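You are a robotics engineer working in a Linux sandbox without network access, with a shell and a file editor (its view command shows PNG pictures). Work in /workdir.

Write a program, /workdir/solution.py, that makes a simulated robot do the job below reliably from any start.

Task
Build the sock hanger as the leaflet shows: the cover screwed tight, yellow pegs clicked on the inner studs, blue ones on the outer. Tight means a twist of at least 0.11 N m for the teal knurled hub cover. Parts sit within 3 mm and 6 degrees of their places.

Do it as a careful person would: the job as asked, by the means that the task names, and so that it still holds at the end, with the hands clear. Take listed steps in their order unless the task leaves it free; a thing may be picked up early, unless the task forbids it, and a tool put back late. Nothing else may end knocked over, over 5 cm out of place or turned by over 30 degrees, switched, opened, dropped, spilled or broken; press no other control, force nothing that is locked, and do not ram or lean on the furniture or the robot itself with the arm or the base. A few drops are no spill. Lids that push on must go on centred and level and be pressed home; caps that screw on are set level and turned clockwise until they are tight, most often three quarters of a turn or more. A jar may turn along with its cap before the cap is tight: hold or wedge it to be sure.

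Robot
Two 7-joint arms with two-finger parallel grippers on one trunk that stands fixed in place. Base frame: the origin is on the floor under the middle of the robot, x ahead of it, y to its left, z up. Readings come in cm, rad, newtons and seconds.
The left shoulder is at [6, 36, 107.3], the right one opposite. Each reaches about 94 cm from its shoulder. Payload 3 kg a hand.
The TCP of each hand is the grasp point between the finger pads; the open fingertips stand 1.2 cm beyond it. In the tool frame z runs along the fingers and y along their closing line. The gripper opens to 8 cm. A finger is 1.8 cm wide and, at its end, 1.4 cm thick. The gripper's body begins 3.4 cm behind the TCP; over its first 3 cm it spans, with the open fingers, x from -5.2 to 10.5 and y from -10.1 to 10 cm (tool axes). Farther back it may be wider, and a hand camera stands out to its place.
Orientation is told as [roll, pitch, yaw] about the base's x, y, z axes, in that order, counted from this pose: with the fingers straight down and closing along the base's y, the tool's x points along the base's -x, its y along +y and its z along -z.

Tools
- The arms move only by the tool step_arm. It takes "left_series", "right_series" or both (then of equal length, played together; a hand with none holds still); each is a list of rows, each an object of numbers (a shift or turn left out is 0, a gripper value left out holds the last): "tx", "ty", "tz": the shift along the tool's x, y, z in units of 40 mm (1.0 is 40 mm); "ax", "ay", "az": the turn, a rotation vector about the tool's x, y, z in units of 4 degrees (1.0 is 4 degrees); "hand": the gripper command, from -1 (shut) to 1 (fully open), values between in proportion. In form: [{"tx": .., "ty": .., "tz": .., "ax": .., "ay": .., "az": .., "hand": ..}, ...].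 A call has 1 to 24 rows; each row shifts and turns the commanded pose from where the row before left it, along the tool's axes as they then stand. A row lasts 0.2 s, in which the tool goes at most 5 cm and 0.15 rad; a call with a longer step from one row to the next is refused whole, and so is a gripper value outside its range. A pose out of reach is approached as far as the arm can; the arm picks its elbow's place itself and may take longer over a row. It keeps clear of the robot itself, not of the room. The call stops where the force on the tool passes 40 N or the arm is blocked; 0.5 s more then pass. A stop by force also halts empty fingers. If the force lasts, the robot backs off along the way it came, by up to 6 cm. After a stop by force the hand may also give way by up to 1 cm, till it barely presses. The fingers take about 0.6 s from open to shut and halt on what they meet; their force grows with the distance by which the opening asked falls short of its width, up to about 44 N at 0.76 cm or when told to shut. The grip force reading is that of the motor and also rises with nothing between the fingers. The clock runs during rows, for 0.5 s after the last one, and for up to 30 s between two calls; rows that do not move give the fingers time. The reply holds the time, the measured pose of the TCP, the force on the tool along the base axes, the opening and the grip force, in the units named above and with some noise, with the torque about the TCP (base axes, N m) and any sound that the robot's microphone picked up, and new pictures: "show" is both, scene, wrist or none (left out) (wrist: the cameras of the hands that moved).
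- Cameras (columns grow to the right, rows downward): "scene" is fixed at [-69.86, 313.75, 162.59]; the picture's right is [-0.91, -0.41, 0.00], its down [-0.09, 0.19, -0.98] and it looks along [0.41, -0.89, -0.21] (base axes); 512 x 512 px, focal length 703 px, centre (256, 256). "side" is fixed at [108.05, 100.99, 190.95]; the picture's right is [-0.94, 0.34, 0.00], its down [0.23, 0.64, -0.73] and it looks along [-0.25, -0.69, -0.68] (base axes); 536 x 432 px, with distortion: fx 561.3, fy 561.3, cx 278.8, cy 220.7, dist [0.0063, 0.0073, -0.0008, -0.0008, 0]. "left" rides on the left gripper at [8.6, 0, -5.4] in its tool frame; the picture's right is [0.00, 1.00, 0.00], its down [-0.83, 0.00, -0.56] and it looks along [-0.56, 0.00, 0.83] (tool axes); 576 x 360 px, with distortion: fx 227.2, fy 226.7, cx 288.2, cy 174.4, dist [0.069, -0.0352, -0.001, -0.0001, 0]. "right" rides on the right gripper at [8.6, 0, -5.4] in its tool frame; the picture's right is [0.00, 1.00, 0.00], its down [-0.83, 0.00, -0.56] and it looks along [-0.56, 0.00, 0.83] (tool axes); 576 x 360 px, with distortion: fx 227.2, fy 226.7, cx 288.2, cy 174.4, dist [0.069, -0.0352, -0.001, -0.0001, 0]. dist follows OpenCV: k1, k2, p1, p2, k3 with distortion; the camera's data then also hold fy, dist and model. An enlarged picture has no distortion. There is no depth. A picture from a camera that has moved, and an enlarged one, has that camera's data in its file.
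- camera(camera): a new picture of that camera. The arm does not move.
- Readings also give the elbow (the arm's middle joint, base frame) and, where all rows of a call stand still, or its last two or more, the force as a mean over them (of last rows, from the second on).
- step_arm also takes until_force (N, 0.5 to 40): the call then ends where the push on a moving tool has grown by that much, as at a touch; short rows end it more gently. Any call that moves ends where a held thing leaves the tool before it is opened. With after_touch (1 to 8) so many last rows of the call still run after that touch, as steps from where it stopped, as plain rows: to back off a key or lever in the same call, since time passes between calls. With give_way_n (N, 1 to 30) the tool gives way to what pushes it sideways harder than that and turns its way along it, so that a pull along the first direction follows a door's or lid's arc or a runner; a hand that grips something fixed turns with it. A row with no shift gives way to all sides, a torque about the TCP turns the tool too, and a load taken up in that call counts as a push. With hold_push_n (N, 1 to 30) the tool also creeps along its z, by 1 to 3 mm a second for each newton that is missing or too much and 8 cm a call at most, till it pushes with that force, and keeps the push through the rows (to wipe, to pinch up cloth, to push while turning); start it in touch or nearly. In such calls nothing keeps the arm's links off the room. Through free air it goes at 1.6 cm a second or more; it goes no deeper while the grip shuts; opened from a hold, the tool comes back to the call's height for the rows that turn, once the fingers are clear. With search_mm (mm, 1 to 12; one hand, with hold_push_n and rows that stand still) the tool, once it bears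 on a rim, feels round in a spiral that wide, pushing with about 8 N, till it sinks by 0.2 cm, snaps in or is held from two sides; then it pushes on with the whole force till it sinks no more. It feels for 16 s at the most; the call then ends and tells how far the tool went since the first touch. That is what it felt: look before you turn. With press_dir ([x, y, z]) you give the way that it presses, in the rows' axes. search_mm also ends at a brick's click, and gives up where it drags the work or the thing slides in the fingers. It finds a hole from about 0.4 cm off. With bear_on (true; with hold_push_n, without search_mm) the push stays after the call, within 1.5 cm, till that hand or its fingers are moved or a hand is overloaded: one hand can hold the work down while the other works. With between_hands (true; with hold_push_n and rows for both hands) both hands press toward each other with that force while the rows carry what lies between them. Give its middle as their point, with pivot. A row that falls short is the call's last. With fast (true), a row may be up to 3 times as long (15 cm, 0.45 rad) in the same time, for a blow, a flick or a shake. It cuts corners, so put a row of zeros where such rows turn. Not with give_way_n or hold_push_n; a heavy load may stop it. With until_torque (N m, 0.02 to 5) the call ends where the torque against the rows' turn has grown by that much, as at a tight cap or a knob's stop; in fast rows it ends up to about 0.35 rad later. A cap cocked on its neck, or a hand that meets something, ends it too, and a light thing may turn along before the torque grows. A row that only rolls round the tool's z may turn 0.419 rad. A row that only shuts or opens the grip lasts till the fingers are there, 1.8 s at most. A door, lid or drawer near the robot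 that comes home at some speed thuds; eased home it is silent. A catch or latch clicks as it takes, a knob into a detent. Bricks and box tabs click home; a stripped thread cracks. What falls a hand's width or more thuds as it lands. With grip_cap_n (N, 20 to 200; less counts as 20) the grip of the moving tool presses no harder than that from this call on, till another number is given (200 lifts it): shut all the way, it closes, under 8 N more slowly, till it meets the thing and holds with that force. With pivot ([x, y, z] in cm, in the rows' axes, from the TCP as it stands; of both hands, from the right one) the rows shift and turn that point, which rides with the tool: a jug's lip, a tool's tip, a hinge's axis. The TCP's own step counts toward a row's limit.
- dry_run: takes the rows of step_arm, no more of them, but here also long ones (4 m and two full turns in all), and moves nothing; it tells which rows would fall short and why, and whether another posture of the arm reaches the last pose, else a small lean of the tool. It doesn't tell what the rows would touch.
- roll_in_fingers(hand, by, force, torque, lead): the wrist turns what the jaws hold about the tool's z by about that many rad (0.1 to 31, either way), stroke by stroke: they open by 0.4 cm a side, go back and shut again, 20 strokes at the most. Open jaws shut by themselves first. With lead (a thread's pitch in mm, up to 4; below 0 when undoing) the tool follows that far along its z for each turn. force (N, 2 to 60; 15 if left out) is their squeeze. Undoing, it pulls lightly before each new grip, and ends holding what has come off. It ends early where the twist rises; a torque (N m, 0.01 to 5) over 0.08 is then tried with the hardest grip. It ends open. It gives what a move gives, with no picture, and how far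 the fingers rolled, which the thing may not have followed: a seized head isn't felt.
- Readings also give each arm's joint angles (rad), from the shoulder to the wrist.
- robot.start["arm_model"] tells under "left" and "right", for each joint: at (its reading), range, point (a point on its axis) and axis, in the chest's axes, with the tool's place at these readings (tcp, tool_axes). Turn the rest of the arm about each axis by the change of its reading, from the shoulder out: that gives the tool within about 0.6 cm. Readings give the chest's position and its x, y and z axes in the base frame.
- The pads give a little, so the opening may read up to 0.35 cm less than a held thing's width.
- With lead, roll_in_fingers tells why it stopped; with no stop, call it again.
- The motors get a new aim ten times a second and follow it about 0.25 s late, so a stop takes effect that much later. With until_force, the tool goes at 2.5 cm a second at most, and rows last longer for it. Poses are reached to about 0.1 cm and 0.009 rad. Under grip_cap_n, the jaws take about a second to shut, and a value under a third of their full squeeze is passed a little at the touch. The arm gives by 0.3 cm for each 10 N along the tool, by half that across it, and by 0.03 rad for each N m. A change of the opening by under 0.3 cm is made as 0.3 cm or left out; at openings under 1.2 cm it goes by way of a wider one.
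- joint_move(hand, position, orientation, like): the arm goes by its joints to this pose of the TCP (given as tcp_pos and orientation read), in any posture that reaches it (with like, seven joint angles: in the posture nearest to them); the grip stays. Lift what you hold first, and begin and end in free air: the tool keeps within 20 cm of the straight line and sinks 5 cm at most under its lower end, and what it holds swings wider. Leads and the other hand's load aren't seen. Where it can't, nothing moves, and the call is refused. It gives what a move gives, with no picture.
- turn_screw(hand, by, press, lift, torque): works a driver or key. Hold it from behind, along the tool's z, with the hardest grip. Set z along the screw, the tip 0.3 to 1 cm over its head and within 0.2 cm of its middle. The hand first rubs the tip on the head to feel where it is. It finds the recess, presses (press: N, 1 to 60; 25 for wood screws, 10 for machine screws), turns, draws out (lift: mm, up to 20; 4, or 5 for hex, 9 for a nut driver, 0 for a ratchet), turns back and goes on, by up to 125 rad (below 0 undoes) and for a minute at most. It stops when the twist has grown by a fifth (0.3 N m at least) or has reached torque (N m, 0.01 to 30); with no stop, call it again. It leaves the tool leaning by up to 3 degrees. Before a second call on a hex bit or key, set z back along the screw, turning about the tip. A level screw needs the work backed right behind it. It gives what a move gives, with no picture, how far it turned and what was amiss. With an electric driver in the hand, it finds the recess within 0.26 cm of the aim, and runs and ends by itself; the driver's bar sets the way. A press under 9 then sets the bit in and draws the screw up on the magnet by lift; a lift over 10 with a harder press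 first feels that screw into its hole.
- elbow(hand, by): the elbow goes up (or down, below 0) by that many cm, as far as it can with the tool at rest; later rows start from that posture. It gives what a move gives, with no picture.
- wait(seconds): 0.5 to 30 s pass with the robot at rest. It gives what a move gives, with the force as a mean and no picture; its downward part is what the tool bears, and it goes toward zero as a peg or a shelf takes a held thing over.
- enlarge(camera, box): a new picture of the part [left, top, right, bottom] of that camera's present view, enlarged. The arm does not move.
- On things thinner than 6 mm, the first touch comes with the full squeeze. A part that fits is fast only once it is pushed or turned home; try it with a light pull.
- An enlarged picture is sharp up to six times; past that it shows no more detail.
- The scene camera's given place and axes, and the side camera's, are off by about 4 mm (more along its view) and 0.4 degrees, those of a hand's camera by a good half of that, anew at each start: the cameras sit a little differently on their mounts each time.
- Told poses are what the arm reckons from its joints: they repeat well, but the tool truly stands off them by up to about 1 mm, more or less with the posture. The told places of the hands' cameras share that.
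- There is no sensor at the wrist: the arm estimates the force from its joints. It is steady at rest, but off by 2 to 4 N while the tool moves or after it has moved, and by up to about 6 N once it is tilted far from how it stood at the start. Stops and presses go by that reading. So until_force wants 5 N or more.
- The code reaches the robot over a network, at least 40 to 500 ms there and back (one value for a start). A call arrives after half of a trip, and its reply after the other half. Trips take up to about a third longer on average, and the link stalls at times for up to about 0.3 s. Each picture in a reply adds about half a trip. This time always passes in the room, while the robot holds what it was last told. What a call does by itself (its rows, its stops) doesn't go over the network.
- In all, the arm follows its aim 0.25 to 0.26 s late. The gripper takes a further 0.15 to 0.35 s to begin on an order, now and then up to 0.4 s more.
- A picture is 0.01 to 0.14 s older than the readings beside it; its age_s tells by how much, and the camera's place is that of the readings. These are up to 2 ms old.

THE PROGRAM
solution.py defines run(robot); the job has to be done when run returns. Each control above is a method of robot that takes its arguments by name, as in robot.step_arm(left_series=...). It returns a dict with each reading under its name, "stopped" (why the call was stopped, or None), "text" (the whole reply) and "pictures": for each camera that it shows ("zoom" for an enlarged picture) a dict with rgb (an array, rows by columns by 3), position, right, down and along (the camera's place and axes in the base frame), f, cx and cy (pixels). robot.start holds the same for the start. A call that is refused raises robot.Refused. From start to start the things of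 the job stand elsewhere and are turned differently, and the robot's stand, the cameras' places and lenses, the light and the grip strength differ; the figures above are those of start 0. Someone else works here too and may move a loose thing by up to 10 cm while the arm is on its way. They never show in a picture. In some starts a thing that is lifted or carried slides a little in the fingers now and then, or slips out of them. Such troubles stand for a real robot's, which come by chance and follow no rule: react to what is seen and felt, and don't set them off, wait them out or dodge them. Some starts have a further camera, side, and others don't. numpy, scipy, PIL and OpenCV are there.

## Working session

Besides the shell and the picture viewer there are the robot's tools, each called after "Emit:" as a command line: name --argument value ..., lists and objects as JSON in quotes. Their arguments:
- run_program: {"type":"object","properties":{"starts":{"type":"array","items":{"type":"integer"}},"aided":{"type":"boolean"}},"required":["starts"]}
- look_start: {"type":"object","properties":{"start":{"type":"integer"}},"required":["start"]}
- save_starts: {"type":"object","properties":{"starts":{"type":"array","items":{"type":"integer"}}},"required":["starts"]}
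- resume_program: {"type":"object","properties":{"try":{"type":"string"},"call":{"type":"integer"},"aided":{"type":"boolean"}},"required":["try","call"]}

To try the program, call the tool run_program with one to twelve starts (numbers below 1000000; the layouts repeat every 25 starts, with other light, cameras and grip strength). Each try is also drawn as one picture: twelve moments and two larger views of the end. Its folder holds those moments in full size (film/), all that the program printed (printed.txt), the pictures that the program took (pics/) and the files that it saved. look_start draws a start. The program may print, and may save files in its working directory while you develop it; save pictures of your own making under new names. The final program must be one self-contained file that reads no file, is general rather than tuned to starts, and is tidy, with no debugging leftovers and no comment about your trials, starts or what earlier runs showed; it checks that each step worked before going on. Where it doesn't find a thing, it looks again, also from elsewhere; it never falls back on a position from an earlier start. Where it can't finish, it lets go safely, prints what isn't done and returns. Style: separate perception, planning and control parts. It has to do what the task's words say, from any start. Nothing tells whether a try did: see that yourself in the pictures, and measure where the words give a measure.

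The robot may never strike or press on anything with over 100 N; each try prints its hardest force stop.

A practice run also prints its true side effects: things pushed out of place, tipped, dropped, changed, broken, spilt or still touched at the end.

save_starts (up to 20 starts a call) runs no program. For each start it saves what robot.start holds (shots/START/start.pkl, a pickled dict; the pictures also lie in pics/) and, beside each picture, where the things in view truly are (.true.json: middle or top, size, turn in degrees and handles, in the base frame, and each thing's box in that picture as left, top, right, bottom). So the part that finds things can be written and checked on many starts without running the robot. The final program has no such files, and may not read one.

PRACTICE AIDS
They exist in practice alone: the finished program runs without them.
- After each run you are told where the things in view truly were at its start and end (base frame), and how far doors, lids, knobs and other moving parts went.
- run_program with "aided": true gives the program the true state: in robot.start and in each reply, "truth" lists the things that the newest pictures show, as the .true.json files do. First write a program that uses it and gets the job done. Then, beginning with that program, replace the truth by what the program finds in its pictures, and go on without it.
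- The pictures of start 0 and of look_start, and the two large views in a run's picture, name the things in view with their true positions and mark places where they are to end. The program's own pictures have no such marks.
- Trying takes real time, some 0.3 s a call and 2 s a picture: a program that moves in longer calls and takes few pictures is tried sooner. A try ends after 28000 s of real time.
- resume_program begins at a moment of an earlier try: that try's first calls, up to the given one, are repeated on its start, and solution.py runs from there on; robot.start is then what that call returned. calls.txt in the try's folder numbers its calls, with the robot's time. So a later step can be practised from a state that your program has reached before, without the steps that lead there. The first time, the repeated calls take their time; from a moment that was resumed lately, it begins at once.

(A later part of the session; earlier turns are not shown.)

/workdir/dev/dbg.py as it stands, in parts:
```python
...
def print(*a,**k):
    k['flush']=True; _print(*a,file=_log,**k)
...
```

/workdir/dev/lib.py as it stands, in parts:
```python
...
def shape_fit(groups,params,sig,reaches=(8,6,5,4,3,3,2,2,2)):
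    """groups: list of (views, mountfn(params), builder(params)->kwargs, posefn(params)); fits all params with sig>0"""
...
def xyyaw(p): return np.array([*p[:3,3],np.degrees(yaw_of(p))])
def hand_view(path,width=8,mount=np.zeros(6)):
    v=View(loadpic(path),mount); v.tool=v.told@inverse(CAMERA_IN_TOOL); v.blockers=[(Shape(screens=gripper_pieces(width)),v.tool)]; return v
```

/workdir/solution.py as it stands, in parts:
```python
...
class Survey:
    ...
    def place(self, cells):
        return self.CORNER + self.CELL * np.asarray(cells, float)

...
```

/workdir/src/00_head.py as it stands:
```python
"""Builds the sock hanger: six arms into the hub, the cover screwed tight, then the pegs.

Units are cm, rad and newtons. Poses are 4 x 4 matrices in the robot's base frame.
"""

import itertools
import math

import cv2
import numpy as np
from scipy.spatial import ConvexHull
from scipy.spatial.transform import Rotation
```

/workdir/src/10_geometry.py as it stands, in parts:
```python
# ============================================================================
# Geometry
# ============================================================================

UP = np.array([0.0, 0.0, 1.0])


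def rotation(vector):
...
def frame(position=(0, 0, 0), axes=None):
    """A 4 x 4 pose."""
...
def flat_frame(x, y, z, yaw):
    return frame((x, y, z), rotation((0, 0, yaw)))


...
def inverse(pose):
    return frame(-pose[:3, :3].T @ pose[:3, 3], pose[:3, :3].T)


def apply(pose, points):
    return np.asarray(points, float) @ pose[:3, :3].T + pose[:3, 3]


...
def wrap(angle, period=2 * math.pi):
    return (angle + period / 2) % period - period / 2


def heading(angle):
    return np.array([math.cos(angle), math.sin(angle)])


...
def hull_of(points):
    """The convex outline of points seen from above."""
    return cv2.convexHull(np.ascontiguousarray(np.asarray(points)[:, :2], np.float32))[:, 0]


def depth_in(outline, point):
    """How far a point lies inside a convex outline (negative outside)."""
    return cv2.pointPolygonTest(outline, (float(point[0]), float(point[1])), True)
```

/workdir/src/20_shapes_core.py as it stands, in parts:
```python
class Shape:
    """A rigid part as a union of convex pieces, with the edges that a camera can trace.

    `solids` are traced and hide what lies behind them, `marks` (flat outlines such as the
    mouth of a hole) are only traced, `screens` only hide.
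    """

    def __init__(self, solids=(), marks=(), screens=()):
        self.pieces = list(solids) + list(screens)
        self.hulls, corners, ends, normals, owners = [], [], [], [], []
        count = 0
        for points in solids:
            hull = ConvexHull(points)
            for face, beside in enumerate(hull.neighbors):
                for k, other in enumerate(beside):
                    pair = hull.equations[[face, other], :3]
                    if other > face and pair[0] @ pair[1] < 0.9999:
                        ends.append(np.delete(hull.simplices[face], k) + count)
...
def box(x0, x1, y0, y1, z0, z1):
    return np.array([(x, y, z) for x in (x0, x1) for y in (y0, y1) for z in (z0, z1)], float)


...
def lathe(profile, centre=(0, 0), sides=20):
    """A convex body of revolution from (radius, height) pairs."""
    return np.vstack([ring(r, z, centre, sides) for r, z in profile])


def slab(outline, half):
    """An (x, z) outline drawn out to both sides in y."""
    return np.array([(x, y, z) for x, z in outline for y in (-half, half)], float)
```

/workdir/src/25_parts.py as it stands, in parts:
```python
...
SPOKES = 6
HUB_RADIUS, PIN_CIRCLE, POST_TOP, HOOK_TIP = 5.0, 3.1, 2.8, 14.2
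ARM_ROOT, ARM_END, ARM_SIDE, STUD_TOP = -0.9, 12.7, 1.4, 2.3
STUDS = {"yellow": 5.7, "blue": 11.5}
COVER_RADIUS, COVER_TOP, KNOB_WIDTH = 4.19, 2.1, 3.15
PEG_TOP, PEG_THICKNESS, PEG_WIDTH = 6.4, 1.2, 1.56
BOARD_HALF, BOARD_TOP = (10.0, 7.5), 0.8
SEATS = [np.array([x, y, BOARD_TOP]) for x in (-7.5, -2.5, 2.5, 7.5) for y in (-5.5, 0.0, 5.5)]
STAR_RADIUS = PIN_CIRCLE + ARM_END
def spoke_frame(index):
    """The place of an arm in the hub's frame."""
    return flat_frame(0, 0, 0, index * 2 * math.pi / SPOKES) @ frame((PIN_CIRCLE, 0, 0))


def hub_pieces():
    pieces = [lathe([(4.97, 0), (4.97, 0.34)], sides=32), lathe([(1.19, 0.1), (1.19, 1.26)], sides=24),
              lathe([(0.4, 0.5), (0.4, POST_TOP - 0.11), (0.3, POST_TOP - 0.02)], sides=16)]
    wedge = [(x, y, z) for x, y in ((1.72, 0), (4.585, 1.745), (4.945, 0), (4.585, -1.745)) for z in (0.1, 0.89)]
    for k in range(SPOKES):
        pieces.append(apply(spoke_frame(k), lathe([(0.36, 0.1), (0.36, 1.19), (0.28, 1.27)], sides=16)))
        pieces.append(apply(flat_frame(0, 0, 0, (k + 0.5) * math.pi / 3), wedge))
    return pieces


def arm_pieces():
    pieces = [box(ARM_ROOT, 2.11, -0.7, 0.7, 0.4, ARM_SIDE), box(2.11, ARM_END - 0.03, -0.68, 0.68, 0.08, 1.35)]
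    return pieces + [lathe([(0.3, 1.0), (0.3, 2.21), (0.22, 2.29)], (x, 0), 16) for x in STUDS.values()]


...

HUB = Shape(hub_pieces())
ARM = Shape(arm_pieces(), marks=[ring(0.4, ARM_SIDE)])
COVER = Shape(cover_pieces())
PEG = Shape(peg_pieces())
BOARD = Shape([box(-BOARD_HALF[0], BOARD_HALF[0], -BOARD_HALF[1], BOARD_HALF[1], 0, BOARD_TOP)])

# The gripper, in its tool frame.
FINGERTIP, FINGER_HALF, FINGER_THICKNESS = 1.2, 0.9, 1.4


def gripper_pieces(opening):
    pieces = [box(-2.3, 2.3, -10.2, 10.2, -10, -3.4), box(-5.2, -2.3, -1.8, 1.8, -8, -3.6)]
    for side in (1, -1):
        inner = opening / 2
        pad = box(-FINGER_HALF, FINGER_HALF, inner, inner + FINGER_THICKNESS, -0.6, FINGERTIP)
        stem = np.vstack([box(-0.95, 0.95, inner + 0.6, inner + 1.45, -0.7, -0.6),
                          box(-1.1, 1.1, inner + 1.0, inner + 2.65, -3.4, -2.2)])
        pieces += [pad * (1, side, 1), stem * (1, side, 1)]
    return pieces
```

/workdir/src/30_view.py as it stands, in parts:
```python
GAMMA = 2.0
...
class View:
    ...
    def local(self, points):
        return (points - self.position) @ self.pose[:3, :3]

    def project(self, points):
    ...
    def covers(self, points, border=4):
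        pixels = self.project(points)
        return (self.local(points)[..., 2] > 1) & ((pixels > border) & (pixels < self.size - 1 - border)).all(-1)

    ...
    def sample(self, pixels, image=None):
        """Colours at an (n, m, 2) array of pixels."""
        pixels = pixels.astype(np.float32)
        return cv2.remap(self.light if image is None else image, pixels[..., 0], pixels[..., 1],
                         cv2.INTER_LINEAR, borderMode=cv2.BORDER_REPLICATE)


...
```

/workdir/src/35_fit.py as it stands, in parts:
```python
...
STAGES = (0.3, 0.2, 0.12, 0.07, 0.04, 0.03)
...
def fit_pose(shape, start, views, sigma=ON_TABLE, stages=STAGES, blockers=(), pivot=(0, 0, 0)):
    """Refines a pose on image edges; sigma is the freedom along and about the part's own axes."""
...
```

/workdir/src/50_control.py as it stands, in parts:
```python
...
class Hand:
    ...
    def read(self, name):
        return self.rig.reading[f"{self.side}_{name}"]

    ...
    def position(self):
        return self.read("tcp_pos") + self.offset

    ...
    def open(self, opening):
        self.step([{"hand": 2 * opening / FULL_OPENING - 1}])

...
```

View /workdir/m0.png

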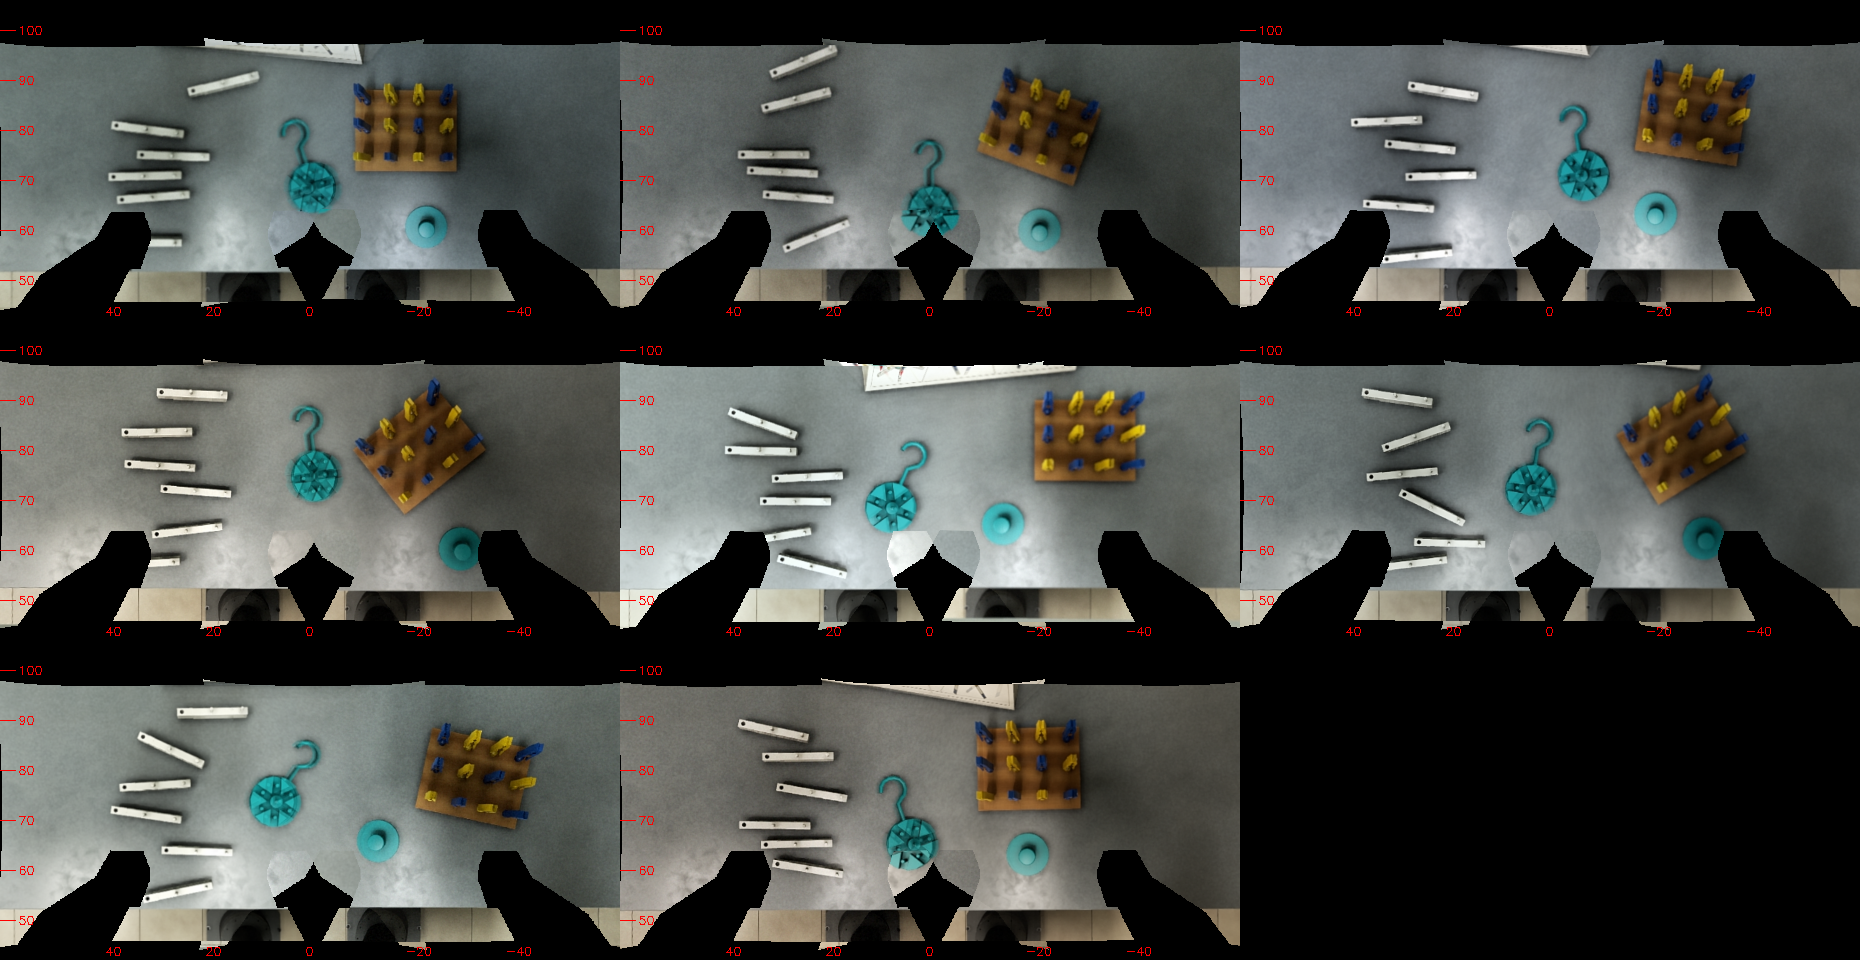

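```bash
cd /workdir; python3 - <<'E'
s=open('src/20_shapes_core.py').read()
s=s.replace('''class Shape:
    """A rigid part''','''# ============================================================================
# Models of the parts and of the gripper
# ============================================================================


class Shape:
    """A rigid part''')
s=s.replace('''    mouth of a hole) are only traced, `screens` only hide.
    """

    def __init__(self, solids=(), marks=(), screens=()):
        self.pieces = list(solids) + list(screens)
''','''    mouth of a hole) are only traced, `screens` only hide, `bulk` only takes up room.
    """

    def __init__(self, solids=(), marks=(), screens=(), bulk=()):
        self.pieces = list(solids) + list(screens) + list(bulk)
''')
s=s.replace('''    return np.array([(x, y, z) for x, z in outline for y in (-half, half)], float)
''','''    return np.array([(x, y, z) for x, z in outline for y in (-half, half)], float)


def cloud(pieces, spacing=0.6):
    """Points all over convex pieces."""
    points = []
    for piece in pieces:
        axes = [np.linspace(a, b, 2 + int((b - a) / spacing)) for a, b in zip(piece.min(0), piece.max(0))]
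        grid, planes = np.array(list(itertools.product(*axes))), ConvexHull(piece).equations
        depth = (grid @ planes[:, :3].T + planes[:, 3]).max(1)
        points += [piece, grid[(depth < 1e-6) & (depth > -0.9 * spacing)]]
    return np.vstack(points)
''')
open('src/20_shapes_core.py','w').write(s)
s=open('src/25_parts.py').read()
s=s.replace('''HUB_RADIUS, PIN_CIRCLE, POST_TOP, HOOK_TIP = 5.0, 3.1, 2.8, 14.2''','''HUB_RADIUS, PIN_CIRCLE, PIN_TOP, POST_TOP, HOOK_ANGLE = 4.97, 3.1, 1.27, 2.8, math.pi / 6''')
s=s.replace('''ARM_ROOT, ARM_END, ARM_SIDE, STUD_TOP = -0.9, 12.7, 1.4, 2.3''','''ARM_ROOT, ARM_MIDDLE, ARM_END, ARM_SIDE, STUD_TOP = -0.9, 5.9, 12.7, 1.4, 2.3''')
s=s.replace('''COVER_RADIUS, COVER_TOP, KNOB_WIDTH = 4.19, 2.1, 3.15
PEG_TOP, PEG_THICKNESS, PEG_WIDTH = 6.4, 1.2, 1.56
''','''COVER_RADIUS, COVER_TOP, THREAD_PITCH, THREAD_START = 4.19, 2.1, 0.19, 2.0
PEG_TOP = 6.4
''')
s=s.replace('SEATS = [','BOARD_PINS = [')
s=s.replace('''def hub_pieces():
    pieces = [lathe([(4.97, 0), (4.97, 0.34)], sides=32)''','''def seat_frame(kind, spoke):
    """The place of a part in the hub's frame."""
    if kind == "cover":
        return frame((0, 0, ARM_SIDE))
    return spoke_frame(spoke) @ frame((STUDS[kind], 0, ARM_SIDE) if kind in STUDS else (0, 0, 0))


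def hub_pieces():
    pieces = [lathe([(HUB_RADIUS, 0), (HUB_RADIUS, 0.34)], sides=32)''')
s=s.replace("(0.28, 1.27)], sides=16)))","(0.28, PIN_TOP)], sides=16)))")
s=s.replace('''def arm_pieces():''','''def hook_pieces():
    pieces = [box(HUB_RADIUS, 8.6, -0.4, 0.4, 0, 0.8), lathe([(3.0, 0), (3.0, 0.8)], (11.3, 0))]
    return [apply(flat_frame(0, 0, 0, HOOK_ANGLE), piece) for piece in pieces]


def arm_pieces():''')
s=s.replace("HUB = Shape(hub_pieces())","HUB = Shape(hub_pieces(), bulk=hook_pieces())")
s=s.replace('''0, BOARD_TOP)])
''','''0, BOARD_TOP)])
SHAPES = {"hub": HUB, "arm": ARM, "cover": COVER, "yellow": PEG, "blue": PEG, "board": BOARD}


class Thing:
    """A part at a place."""

    def __init__(self, kind, pose):
        self.kind, self.shape, self.pose = kind, SHAPES[kind], pose

    @property
    def corners(self):
        return apply(self.pose, self.shape.corners)

    @property
    def outline(self):
        return hull_of(apply(self.pose, np.vstack(self.shape.pieces)))

    @property
    def middle(self):
        return apply(self.pose, (self.shape.corners.min(0) + self.shape.corners.max(0)) / 2)

''')
s=s.replace('''FINGERTIP, FINGER_HALF, FINGER_THICKNESS = 1.2, 0.9, 1.4
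''','''FINGERTIP, FINGER_HALF, FINGER_THICKNESS = 1.2, 0.9, 1.4
CAMERA_HOUSING = box(2.3, 10.5, -2.2, 2.2, -9, -4.1)
''')
s=s.rstrip()+'''


@functools.lru_cache(maxsize=None)
def gripper_cloud(opening):
    return cloud(gripper_pieces(opening) + [CAMERA_HOUSING], 0.7)


'''
open('src/25_parts.py','w').write(s)
s=open('src/00_head.py').read()
s=s.replace("import itertools","import functools\nimport itertools")
open('src/00_head.py','w').write(s)
s=open('src/30_view.py').read()
s='''# ============================================================================
# Perception
# ============================================================================

'''+s
open('src/30_view.py','w').write(s)
E
cat > src/40_survey.py <<'E'
HUES = {"wood": (12, 34, 0.5), "yellow": (36, 62, 0.5), "teal": (168, 203, 0.25), "blue": (208, 245, 0.4)}

# Maps of the table top: rows run along x, columns along y.
MAP_CORNER, MAP_CELL, MAP_SIZE = np.array([42.0, -62.0]), 0.2, (320, 620)
MAP_POINTS = MAP_CORNER + MAP_CELL * np.indices(MAP_SIZE).transpose(1, 2, 0)


def map_value(layer, points):
    cells = np.clip(((points[..., :2] - MAP_CORNER) / MAP_CELL).round().astype(int), 0, np.array(MAP_SIZE) - 1)
    return layer[cells[..., 0], cells[..., 1]]


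def map_paint(layer, outline, value):
    cv2.fillConvexPoly(layer, ((outline - MAP_CORNER) / MAP_CELL).round().astype(np.int32)[:, ::-1], value)


def map_peak(layer):
    return MAP_POINTS[np.unravel_index(layer.argmax(), layer.shape)]


def map_disc(diameter):
    return cv2.getStructuringElement(cv2.MORPH_ELLIPSE, (int(diameter / MAP_CELL) | 1,) * 2)


def map_blobs(mask):
    """The points of each connected patch, the largest first."""
    count, labels = cv2.connectedComponents(mask.astype(np.uint8))
    return sorted((MAP_POINTS[labels == k] for k in range(1, count)), key=len, reverse=True)


def silhouette(view, things, margin):
    """The pixels that (shape, pose) pairs cover, widened by `margin` pixels."""
    mask = np.zeros(view.rgb.shape[:2], np.uint8)
    for shape, pose in things:
        for piece in shape.pieces:
            points = apply(pose, piece)
            points = points[view.local(points)[:, 2] > 0.5]
            if len(points) > 2:
                cv2.fillConvexPoly(mask, cv2.convexHull(view.project(points).round().astype(np.int32)), 1)
    return cv2.dilate(mask, np.ones((2 * margin + 1,) * 2, np.uint8)) > 0


def colour_layers(view):
    """Pictures of where each of the parts' colours shows, balanced on the grey of the table."""
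    rgb = 255 * view.light ** (1 / GAMMA)
    pale = np.ptp(rgb, axis=2) < 0.3 * rgb.max(2)
    grey = np.median(rgb[pale & (rgb.max(2) > 35)], axis=0) if pale.mean() > 0.1 else np.full(3, 90.0)
    hue, saturation, value = cv2.split(cv2.cvtColor((rgb / grey).astype(np.float32), cv2.COLOR_RGB2HSV))
    layers = {name: (hue > low) & (hue < high) & (saturation > least) & (value > 0.15)
              for name, (low, high, least) in HUES.items()}
    layers["grey"] = (saturation < 0.13) & (value > 0.4)
    layers["white"] = np.log(np.clip((rgb / grey).min(2), 0.6, 4.0))
    layers["open"] = ~silhouette(view, view.blockers, 6)
    return {name: layer.astype(np.float32) for name, layer in layers.items()}


class Survey:
    """Pictures from above, merged into maps of the table top."""

    def __init__(self, views, table=None):
        self.views = views
        self.layers = [colour_layers(view) for view in views]
        self.table = self.measure_table() if table is None else table
        self.top = self.find_top()
        self.backdrop = self.find_backdrop()
        inside = np.zeros(MAP_SIZE, np.uint8)
        map_paint(inside, self.top + (-6, 0), 1)
        self.field = (inside > 0) & (self.backdrop == 0)

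    def stack(self, name, z, stride=1):
        """One layer of every picture laid on the level z, and where each picture shows that level."""
        grid = MAP_POINTS[::stride, ::stride]
        points = np.dstack([grid, np.full(grid.shape[:2], z)])
        values, seen = [], []
        for view, layers in zip(self.views, self.layers):
            pixels = view.project(points)
            values.append(view.sample(pixels, layers[name]))
            seen.append(view.sample(pixels, layers["open"]) * view.covers(points))
        return np.array(values), np.array(seen, np.float32)

    def merged(self, name, height):
        """The layer at a height over the table; pictures from straight above count most."""
        values, seen = self.stack(name, self.table + height)
        for weight, view in zip(seen, self.views):
            slant = ((MAP_POINTS - view.position[:2]) ** 2).sum(2) / (view.position[2] - self.table) ** 2
            weight /= (1 + slant) ** 4
        return (values * seen).sum(0) / (seen.sum(0) + 1e-6)

    def share(self, name, points):
        """How much of these points shows the colour, in each picture that holds them."""
        shares = []
        for view, layers in zip(self.views, self.layers):
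            pixels = view.project(points)[None]
            seen = view.sample(pixels, layers["open"])[0] * view.covers(points)
            if seen.mean() > 0.5:
                shares.append(view.sample(pixels, layers[name])[0] @ seen / seen.sum())
        return np.array(shares or [0.0])

    def nearest_views(self, point, count=2):
        views = [view for view in self.views if view.covers(point, 30)]
        return sorted(views, key=lambda view: np.linalg.norm(view.position - point))[:count]

    def measure_table(self):
        """The level at which the teal parts of all pictures fall on each other."""
        def agreement(z):
            values, seen = self.stack("teal", z + 0.7, stride=2)
            shared = (values * seen).sum(0)
            return (shared ** 2 - ((values * seen) ** 2).sum(0)).sum() / ((shared * (seen.sum(0) - 1)).sum() + 1)

        coarse = max(np.arange(62.0, 88.0), key=agreement)
        return max(coarse + np.arange(-0.8, 0.9, 0.2), key=agreement)

    def find_top(self):
        """The outline of the table top: its near edge, and as far as its grey goes to both sides."""
        grey = self.merged("grey", 0)
        ys = np.arange(-45.0, 45.0, 0.5)

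        def contrast(edge):
            line = np.stack([edge[0] + edge[1] * ys, ys], 1)
            return sum(np.sign(d) * map_value(grey, line + (d, 0)).mean() for d in (-2.0, -1.0, -0.3, 0.3, 1.0, 2.0))

        x, slope = max(itertools.product(np.arange(45.0, 66.0, 0.2), np.arange(-0.12, 0.121, 0.01)), key=contrast)
        rows = (MAP_POINTS[:, 0, 0] > x + 3) & (MAP_POINTS[:, 0, 0] < x + 25)
        ys = MAP_POINTS[0, grey[rows].mean(0) > 0.6, 1]
        far = MAP_POINTS[-1, 0, 0]
        return hull_of([(x + slope * y + ahead, y) for y in (ys.min(), ys.max()) for ahead in (0, far - x)])

    def find_backdrop(self):
        """Heights of what stands along the far side, the leaflet above all, taken as a steep ramp."""
        other = (self.merged("white", 0) > 0.4) | (self.merged("yellow", 0) > 0.5)
        other = cv2.morphologyEx(other.astype(np.uint8), cv2.MORPH_OPEN, map_disc(2.6))
        mask = np.zeros(MAP_SIZE, np.uint8)
        for points in map_blobs(other):
            if points[:, 0].max() > MAP_POINTS[-1, 0, 0] - 3:
                map_paint(mask, hull_of(np.vstack([points, points + (20, 0)])), 1)
        return np.minimum(1.5 * MAP_CELL * cv2.distanceTransform(mask, cv2.DIST_L2, 5), 30)

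    def discs(self):
        """The teal discs as (centre, radius, direction of a hook or None)."""
        teal = ((self.merged("teal", 0.6) > 0.5) & self.field).astype(np.uint8)
        depth = MAP_CELL * cv2.distanceTransform(cv2.morphologyEx(teal, cv2.MORPH_CLOSE, map_disc(2.4)), cv2.DIST_L2, 5)
        discs = []
        while depth.max() > 3.0:
            radius = float(depth.max())
            near = np.linalg.norm(MAP_POINTS - map_peak(depth), axis=2) < radius + 1
            centre = MAP_POINTS[near & (depth > radius - 0.5)].mean(0)
            depth[near] = 0
            angles = np.radians(np.arange(0, 360, 2.0))
            rays = centre + np.stack([np.cos(angles), np.sin(angles)], 1)[:, None] * np.arange(5.8, 8.0, 0.2)[:, None]
            along = map_value(teal, rays).mean(1)
            rod = np.maximum(along - np.maximum(np.roll(along, 7), np.roll(along, -7)), 0) ** 4
            discs.append((centre, radius, float(np.angle(rod @ np.exp(1j * angles))) if rod.max() > 0.1 else None))
        return discs

    def bars(self, count, spared=()):
        """Up to `count` white bars of an arm's size, as arm poses; `spared` outlines are left out."""
        white = self.merged("white", 1.2)
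        ridge = np.clip(cv2.morphologyEx(white, cv2.MORPH_TOPHAT, map_disc(3.4)) / 0.45, 0, 1).astype(np.float32)
        ridge *= self.field
        for outline in spared:
            map_paint(ridge, outline, 0)
        offsets = (np.indices((75, 75)).transpose(1, 2, 0) - 37) * MAP_CELL
        angles = np.radians(np.arange(0, 180, 3.0))
        scores = []
        for angle in angles:
            along, across = np.abs(offsets @ heading(angle)), np.abs(offsets @ heading(angle + math.pi / 2))
            core, flank = (along < 6.9) & (across < 0.6), (along < 6.9) & (across > 1.1) & (across < 1.7)
            scores.append(cv2.filter2D(ridge, -1, (core / core.sum() - 0.7 * flank / flank.sum()).astype(np.float32)))
        scores, bars = np.array(scores), []
        while scores.max() > 0.45 and len(bars) < count:
            k, *cell = np.unravel_index(scores.argmax(), scores.shape)
            middle, angle = MAP_POINTS[tuple(cell)], angles[k]
            offset = MAP_POINTS - middle
            taken = (np.abs(offset @ heading(angle)) < 9) & (np.abs(offset @ heading(angle + math.pi / 2)) < 1.2)
            for j in np.flatnonzero(np.abs(wrap(angles - angle, math.pi)) < 0.35):
                scores[j][taken] = 0
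            if depth_in(self.top, middle) > -1:
                bars.append(self.arm_on_bar(white, middle, angle))
        return bars

    def arm_on_bar(self, white, middle, angle):
        """The arm's pose, its hole being the darker of the bar's two ends."""
        poses = [flat_frame(*middle, self.table, angle + turn) @ frame((-ARM_MIDDLE, 0, 0)) for turn in (0, math.pi)]
        pose = fit_pose(ARM, poses[0], self.nearest_views(np.append(middle, self.table)), pivot=(ARM_MIDDLE, 0, 0)).pose
        poses = [pose, pose @ flat_frame(2 * ARM_MIDDLE, 0, 0, math.pi)]
        hole = [(x, y, 0) for x in (-0.2, 0, 0.2) for y in (-0.15, 0.15)]
        return min(poses, key=lambda pose: map_value(white, apply(pose, hole)).mean())

    def board(self):
        """The pose of the wooden board that the pegs stand on, or None."""
        values, seen = self.stack("wood", self.table + BOARD_TOP)
        wood = cv2.morphologyEx(((values * seen).max(0) > 0.6).astype(np.uint8), cv2.MORPH_OPEN, map_disc(0.8))
        for points in map_blobs(cv2.morphologyEx(wood * self.field, cv2.MORPH_CLOSE, map_disc(2.4))):
            centre, size, angle = cv2.minAreaRect(points.astype(np.float32))
            if min(size) > 1.5 * BOARD_HALF[1] and max(size) < 2.6 * BOARD_HALF[0]:
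                pose = flat_frame(*centre, self.table, math.radians(angle + 90 * (size[0] < size[1])))
                return fit_pose(BOARD, pose, self.nearest_views(pose[:3, 3]), stages=(0.6,) + STAGES).pose
        return None

    def peg_colour(self, pose):
        """The colour of the peg that stands at this pose, or None."""
        body = apply(pose, [(x, 0, z) for x in (-0.4, 0.4) for z in (2.2, 3.0, 4.2, 5.0, 5.8)])
        shares = {colour: self.share(colour, body).mean() for colour in STUDS}
        colour = max(shares, key=shares.get)
        return colour if shares[colour] > 0.55 else None


E
cat > dev/t2.py <<'E'
exec(open('/workdir/dev/lib.py').read())
import time
def truth(s):
    T={}
    for f in glob.glob(f'/workdir/shots/{s%25}/pics/*.true.json'):
        for t in json.load(open(f))['things']: T[(t['name'],tuple(t['centre']))]=t
    return list(T.values())
for s in (101,103,104,105,108,111,115,121):
    fs=sorted(glob.glob(f'/workdir/runs/012_start{s}/pics/*.png')); fs=[f for f in fs if '/000_' not in f and 'zoom' not in f]
    t0=time.time(); S=Survey([hand_view(f) for f in fs])
    print(s,S.table,S.top.round(1).tolist(),S.backdrop.max(),[(c.round(1).tolist(),round(r,1),h and round(math.degrees(h))) for c,r,h in S.discs()])
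    print('  ',[xyyaw(b@frame((5.9,0,0)))[[0,1,3]].round(1).tolist() for b in S.bars(6)])
    b=S.board(); print('  ',xyyaw(b),[S.peg_colour(b@frame(p)) for p in BOARD_PINS],time.time()-t0)
    print('  ',[round(float(max(S.share(c,apply(b@frame(p),[(x, 0, z) for x in (-0.4, 0.4) for z in (2.2, 3.0, 4.2, 5.0, 5.8)])).mean() for c in STUDS)),2) for p in BOARD_PINS])
    print('  ',[np.round(apply(inverse(b),t['centre'])[:2],1).tolist() for t in truth(s) if 'peg' in t['name']])
E
python3 dev/t2.py
```

```text
101 74.2 [[106.4000015258789, -62.0], [105.19999694824219, 61.20000076293945], [51.20000076293945, 61.20000076293945], [52.400001525878906, -62.0]] 0.0 [([68.5, -0.5], 5.0, 19), ([60.9, -23.4], 4.0, None)]
   [[95.6, 11.6, 84.0], [74.6, 26.9, -92.0], [79.6, 31.9, -97.2], [66.7, 30.8, -85.6], [70.7, 32.2, -88.7], [88.4, 17.5, -76.5]]
   [ 79.883 -19.194  74.2    89.663] ['blue', 'yellow', 'blue', 'yellow', 'blue', 'yellow', 'yellow', 'yellow', 'blue', 'blue', 'blue', 'yellow'] 2.0653562545776367
   [1.0, 1.0, 1.0, 1.0, 0.92, 1.0, 0.92, 0.95, 0.79, 0.95, 0.95, 0.95]
   [[7.3, 5.4], [-7.8, -0.1], [-2.7, 5.5], [2.2, -0.0], [2.2, -5.5], [-2.8, -5.5], [2.3, 5.5], [-7.7, 5.4]]
103 74.2 [[105.80000305175781, 61.0], [52.0, 61.0], [52.0, -62.0], [105.80000305175781, -62.0]] 0.0 [([64.1, -0.1], 4.8, 1), ([60.3, -22.1], 4.1, None)]
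   [[74.8, 30.6, -90.1], [85.3, 26.4, -75.4], [71.5, 29.0, -93.2], [66.7, 26.0, -94.6], [92.6, 25.2, -68.1], [59.2, 22.6, -67.7]]
   [ 79.296 -21.698  74.2    69.886] ['blue', 'yellow', None, 'yellow', 'blue', 'yellow', 'yellow', 'yellow', None, 'blue', 'blue', 'yellow'] 1.757737636566162
   [0.86, 0.9, 0.29, 1.0, 1.0, 1.0, 1.0, 1.0, 0.2, 0.77, 0.77, 0.98]
   [[7.0, 5.0], [-8.0, -0.4], [-2.9, 5.1], [2.0, -0.5], [2.0, -6.0], [-3.1, -5.9], [2.0, 5.1], [-7.9, 5.1]]
104 73.4 [[105.80000305175781, 61.79999923706055], [51.599998474121094, 61.79999923706055], [51.599998474121094, -62.0], [105.80000305175781, -62.0]] 0.0 [([70.8, -6.8], 5.0, 11), ([63.3, -21.3], 4.2, None)]
   [[81.4, 32.4, -87.5], [76.4, 25.8, -95.7], [64.8, 29.9, -94.5], [87.4, 21.1, -99.2], [70.7, 21.8, -88.7], [55.0, 26.4, -83.9]]
   [ 81.758 -28.121  73.4    81.186] ['blue', 'yellow', 'blue', 'yellow', 'blue', 'yellow', 'yellow', 'yellow', 'blue', 'blue', 'blue', 'yellow'] 1.7337839603424072
   [0.8, 0.89, 0.82, 1.0, 0.75, 1.0, 1.0, 1.0, 0.74, 0.86, 0.93, 1.0]
   [[7.7, 5.2], [-7.3, -0.3], [-2.3, 5.2], [2.7, -0.3], [2.6, -5.8], [-2.3, -5.9], [2.7, 5.1], [-7.3, 5.2]]
105 74.2 [[106.4000015258789, 61.20000076293945], [52.400001525878906, 61.20000076293945], [51.20000076293945, -62.0], [105.19999694824219, -62.0]] 0.0 [([74.5, -1.0], 5.0, 8), ([60.5, -29.7], 3.8, None)]
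   [[71.6, 22.6, -94.6], [83.0, 30.1, -89.4], [76.5, 29.4, -93.4], [90.3, 23.3, -93.0], [64.1, 24.3, -83.5]]
   [ 79.26  -22.228  74.2   128.581] ['blue', 'yellow', 'blue', 'yellow', 'blue', 'yellow', 'yellow', 'yellow', 'blue', 'blue', None, 'yellow'] 1.700272798538208
   [0.66, 0.93, 0.91, 0.99, 0.68, 1.0, 1.0, 1.0, 0.56, 0.9, 0.27, 1.0]
   [[7.3, 5.1], [-7.7, -0.4], [-2.7, 5.1], [2.3, -0.4], [2.4, -5.9], [-2.7, -6.0], [2.3, 5.0], [-7.7, 5.1]]
108 73.2 [[105.80000305175781, 61.79999923706055], [51.400001525878906, 61.79999923706055], [51.400001525878906, -62.0], [105.80000305175781, -62.0]] 0.0 [([68.4, 7.7], 5.0, -24), ([65.1, -14.7], 4.2, None)]
   [[79.6, 33.5, -91.3], [85.1, 33.2, -110.5], [69.6, 26.7, -90.6], [74.4, 24.5, -87.4], [95.6, -18.2, 93.0], [56.8, 23.6, -104.1]]
   [ 81.333 -31.077  73.2    89.712] ['blue', 'yellow', 'blue', 'yellow', 'blue', 'yellow', 'yellow', 'yellow', 'blue', 'blue', 'blue', 'yellow'] 1.8119618892669678
   [0.8, 1.0, 0.61, 1.0, 0.79, 1.0, 1.0, 1.0, 0.67, 0.99, 0.8, 1.0]
   [[7.4, 5.2], [-7.6, -0.5], [-2.6, 5.0], [2.4, -0.5], [2.4, -6.0], [-2.6, -6.0], [2.4, 5.0], [-7.6, 5.0]]
111 73.8 [[106.4000015258789, -62.0], [105.19999694824219, 61.400001525878906], [51.20000076293945, 61.400001525878906], [52.400001525878906, -62.0]] 0.0 [([71.9, 3.8], 5.0, -9), ([62.5, -30.4], 3.9, None)]
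   [[75.0, 29.2, -84.9], [82.1, 26.5, -70.9], [89.9, 30.1, -98.4], [68.5, 23.4, -115.9], [57.9, 25.1, 96.7], [61.6, 20.0, -91.5]]
   [ 80.622 -26.444  73.801 121.27 ] ['blue', 'yellow', 'blue', 'yellow', 'blue', 'yellow', 'yellow', 'yellow', 'blue', 'blue', None, 'yellow'] 1.753410816192627
   [0.8, 1.0, 0.8, 0.9, 0.62, 1.0, 1.0, 1.0, 0.56, 0.85, 0.36, 1.0]
   [[7.8, 5.1], [-7.2, -0.4], [-2.2, 5.1], [2.8, -0.4], [2.8, -5.9], [-2.2, -5.9], [2.8, 5.1], [-7.2, 5.1]]
115 74.0 [[106.4000015258789, -62.0], [105.19999694824219, 61.400001525878906], [51.400001525878906, 61.400001525878906], [52.599998474121094, -62.0]] 0.0 [([73.5, 7.1], 5.0, -35), ([65.9, -13.8], 4.1, None)]
   [[83.5, 27.4, -115.1], [76.6, 30.5, -86.5], [70.9, 32.2, -98.5], [90.8, 19.5, -89.3], [63.9, 22.4, -92.0], [56.0, 26.2, -78.3]]
   [ 77.619 -32.507  74.     77.741] ['blue', 'yellow', 'blue', 'yellow', 'blue', 'yellow', 'yellow', 'yellow', 'blue', 'blue', 'blue', 'yellow'] 1.9775824546813965
   [0.8, 1.0, 0.74, 0.95, 0.78, 1.0, 1.0, 1.0, 0.64, 0.97, 0.9, 1.0]
   [[7.4, 5.2], [-7.6, -0.2], [-2.7, 5.3], [2.4, -0.3], [2.4, -5.7], [-2.6, -5.8], [2.3, 5.2], [-7.7, 5.2]]
121 73.8 [[105.80000305175781, 61.79999923706055], [51.599998474121094, 61.79999923706055], [51.599998474121094, -62.0], [105.80000305175781, -62.0]] 0.0 [([65.3, 3.7], 5.0, 19), ([63.2, -19.7], 4.2, None)]
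   [[82.3, 26.0, -89.2], [68.9, 30.6, -90.9], [87.3, 31.0, -102.2], [75.2, 23.5, -99.6], [65.3, 26.3, -88.7], [95.4, 2.8, 84.0]]
   [ 79.995 -19.867  73.801  91.609] ['blue', 'yellow', 'blue', 'yellow', 'blue', 'yellow', 'yellow', 'yellow', 'blue', 'blue', 'blue', 'yellow'] 1.9004526138305664
   [0.88, 1.0, 0.99, 1.0, 1.0, 1.0, 1.0, 1.0, 0.8, 0.89, 0.96, 1.0]
   [[7.5, 5.3], [-7.5, -0.1], [-2.5, 5.4], [2.5, -0.2], [2.4, -5.7], [-2.6, -5.6], [2.5, 5.3], [-7.5, 5.4]]
```

```bash
cd /workdir; cat > dev/t3.py <<'E'
exec(open('/workdir/dev/lib.py').read())
mR=np.array([-0.205,0.238,-0.193,-0.001,-0.0003,0.0002])
D='/workdir/runs/003_start0/pics/'
vs=[hand_view(D+n+'.png',8,mR) for n in ('022_zoom','025_zoom','021_right','024_right')]
P=dict(x=78.0,y=-31.5,a=math.radians(-62),hx=10,hy=8.1,t=0.8)
c=np.mean([(70.8,-27.6),(77.8,-40.9)],0)+5.5*heading(math.radians(28)); P['x'],P['y']=c
g=[(vs,lambda q:mR,lambda p:dict(solids=[box(-p['hx'],p['hx'],-p['hy'],p['hy'],0,p['t'])]),lambda q:flat_frame(q['x'],q['y'],74,q['a']))]
P=shape_fit(g,P,dict(x=1,y=1,a=.05,hx=1,hy=1),(20,15,10,8,6,5,4,3,3,2)); print(c,P)
E
python3 dev/t3.py
```

```text
med abs 0.2734294533729553 1445
[ 79.156 -31.668] {'x': np.float64(79.09794225237312), 'y': np.float64(-31.61713892599181), 'a': np.float64(-1.086161619479537), 'hx': np.float64(9.967581471562223), 'hy': np.float64(7.967846301563629), 't': 0.8}
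```

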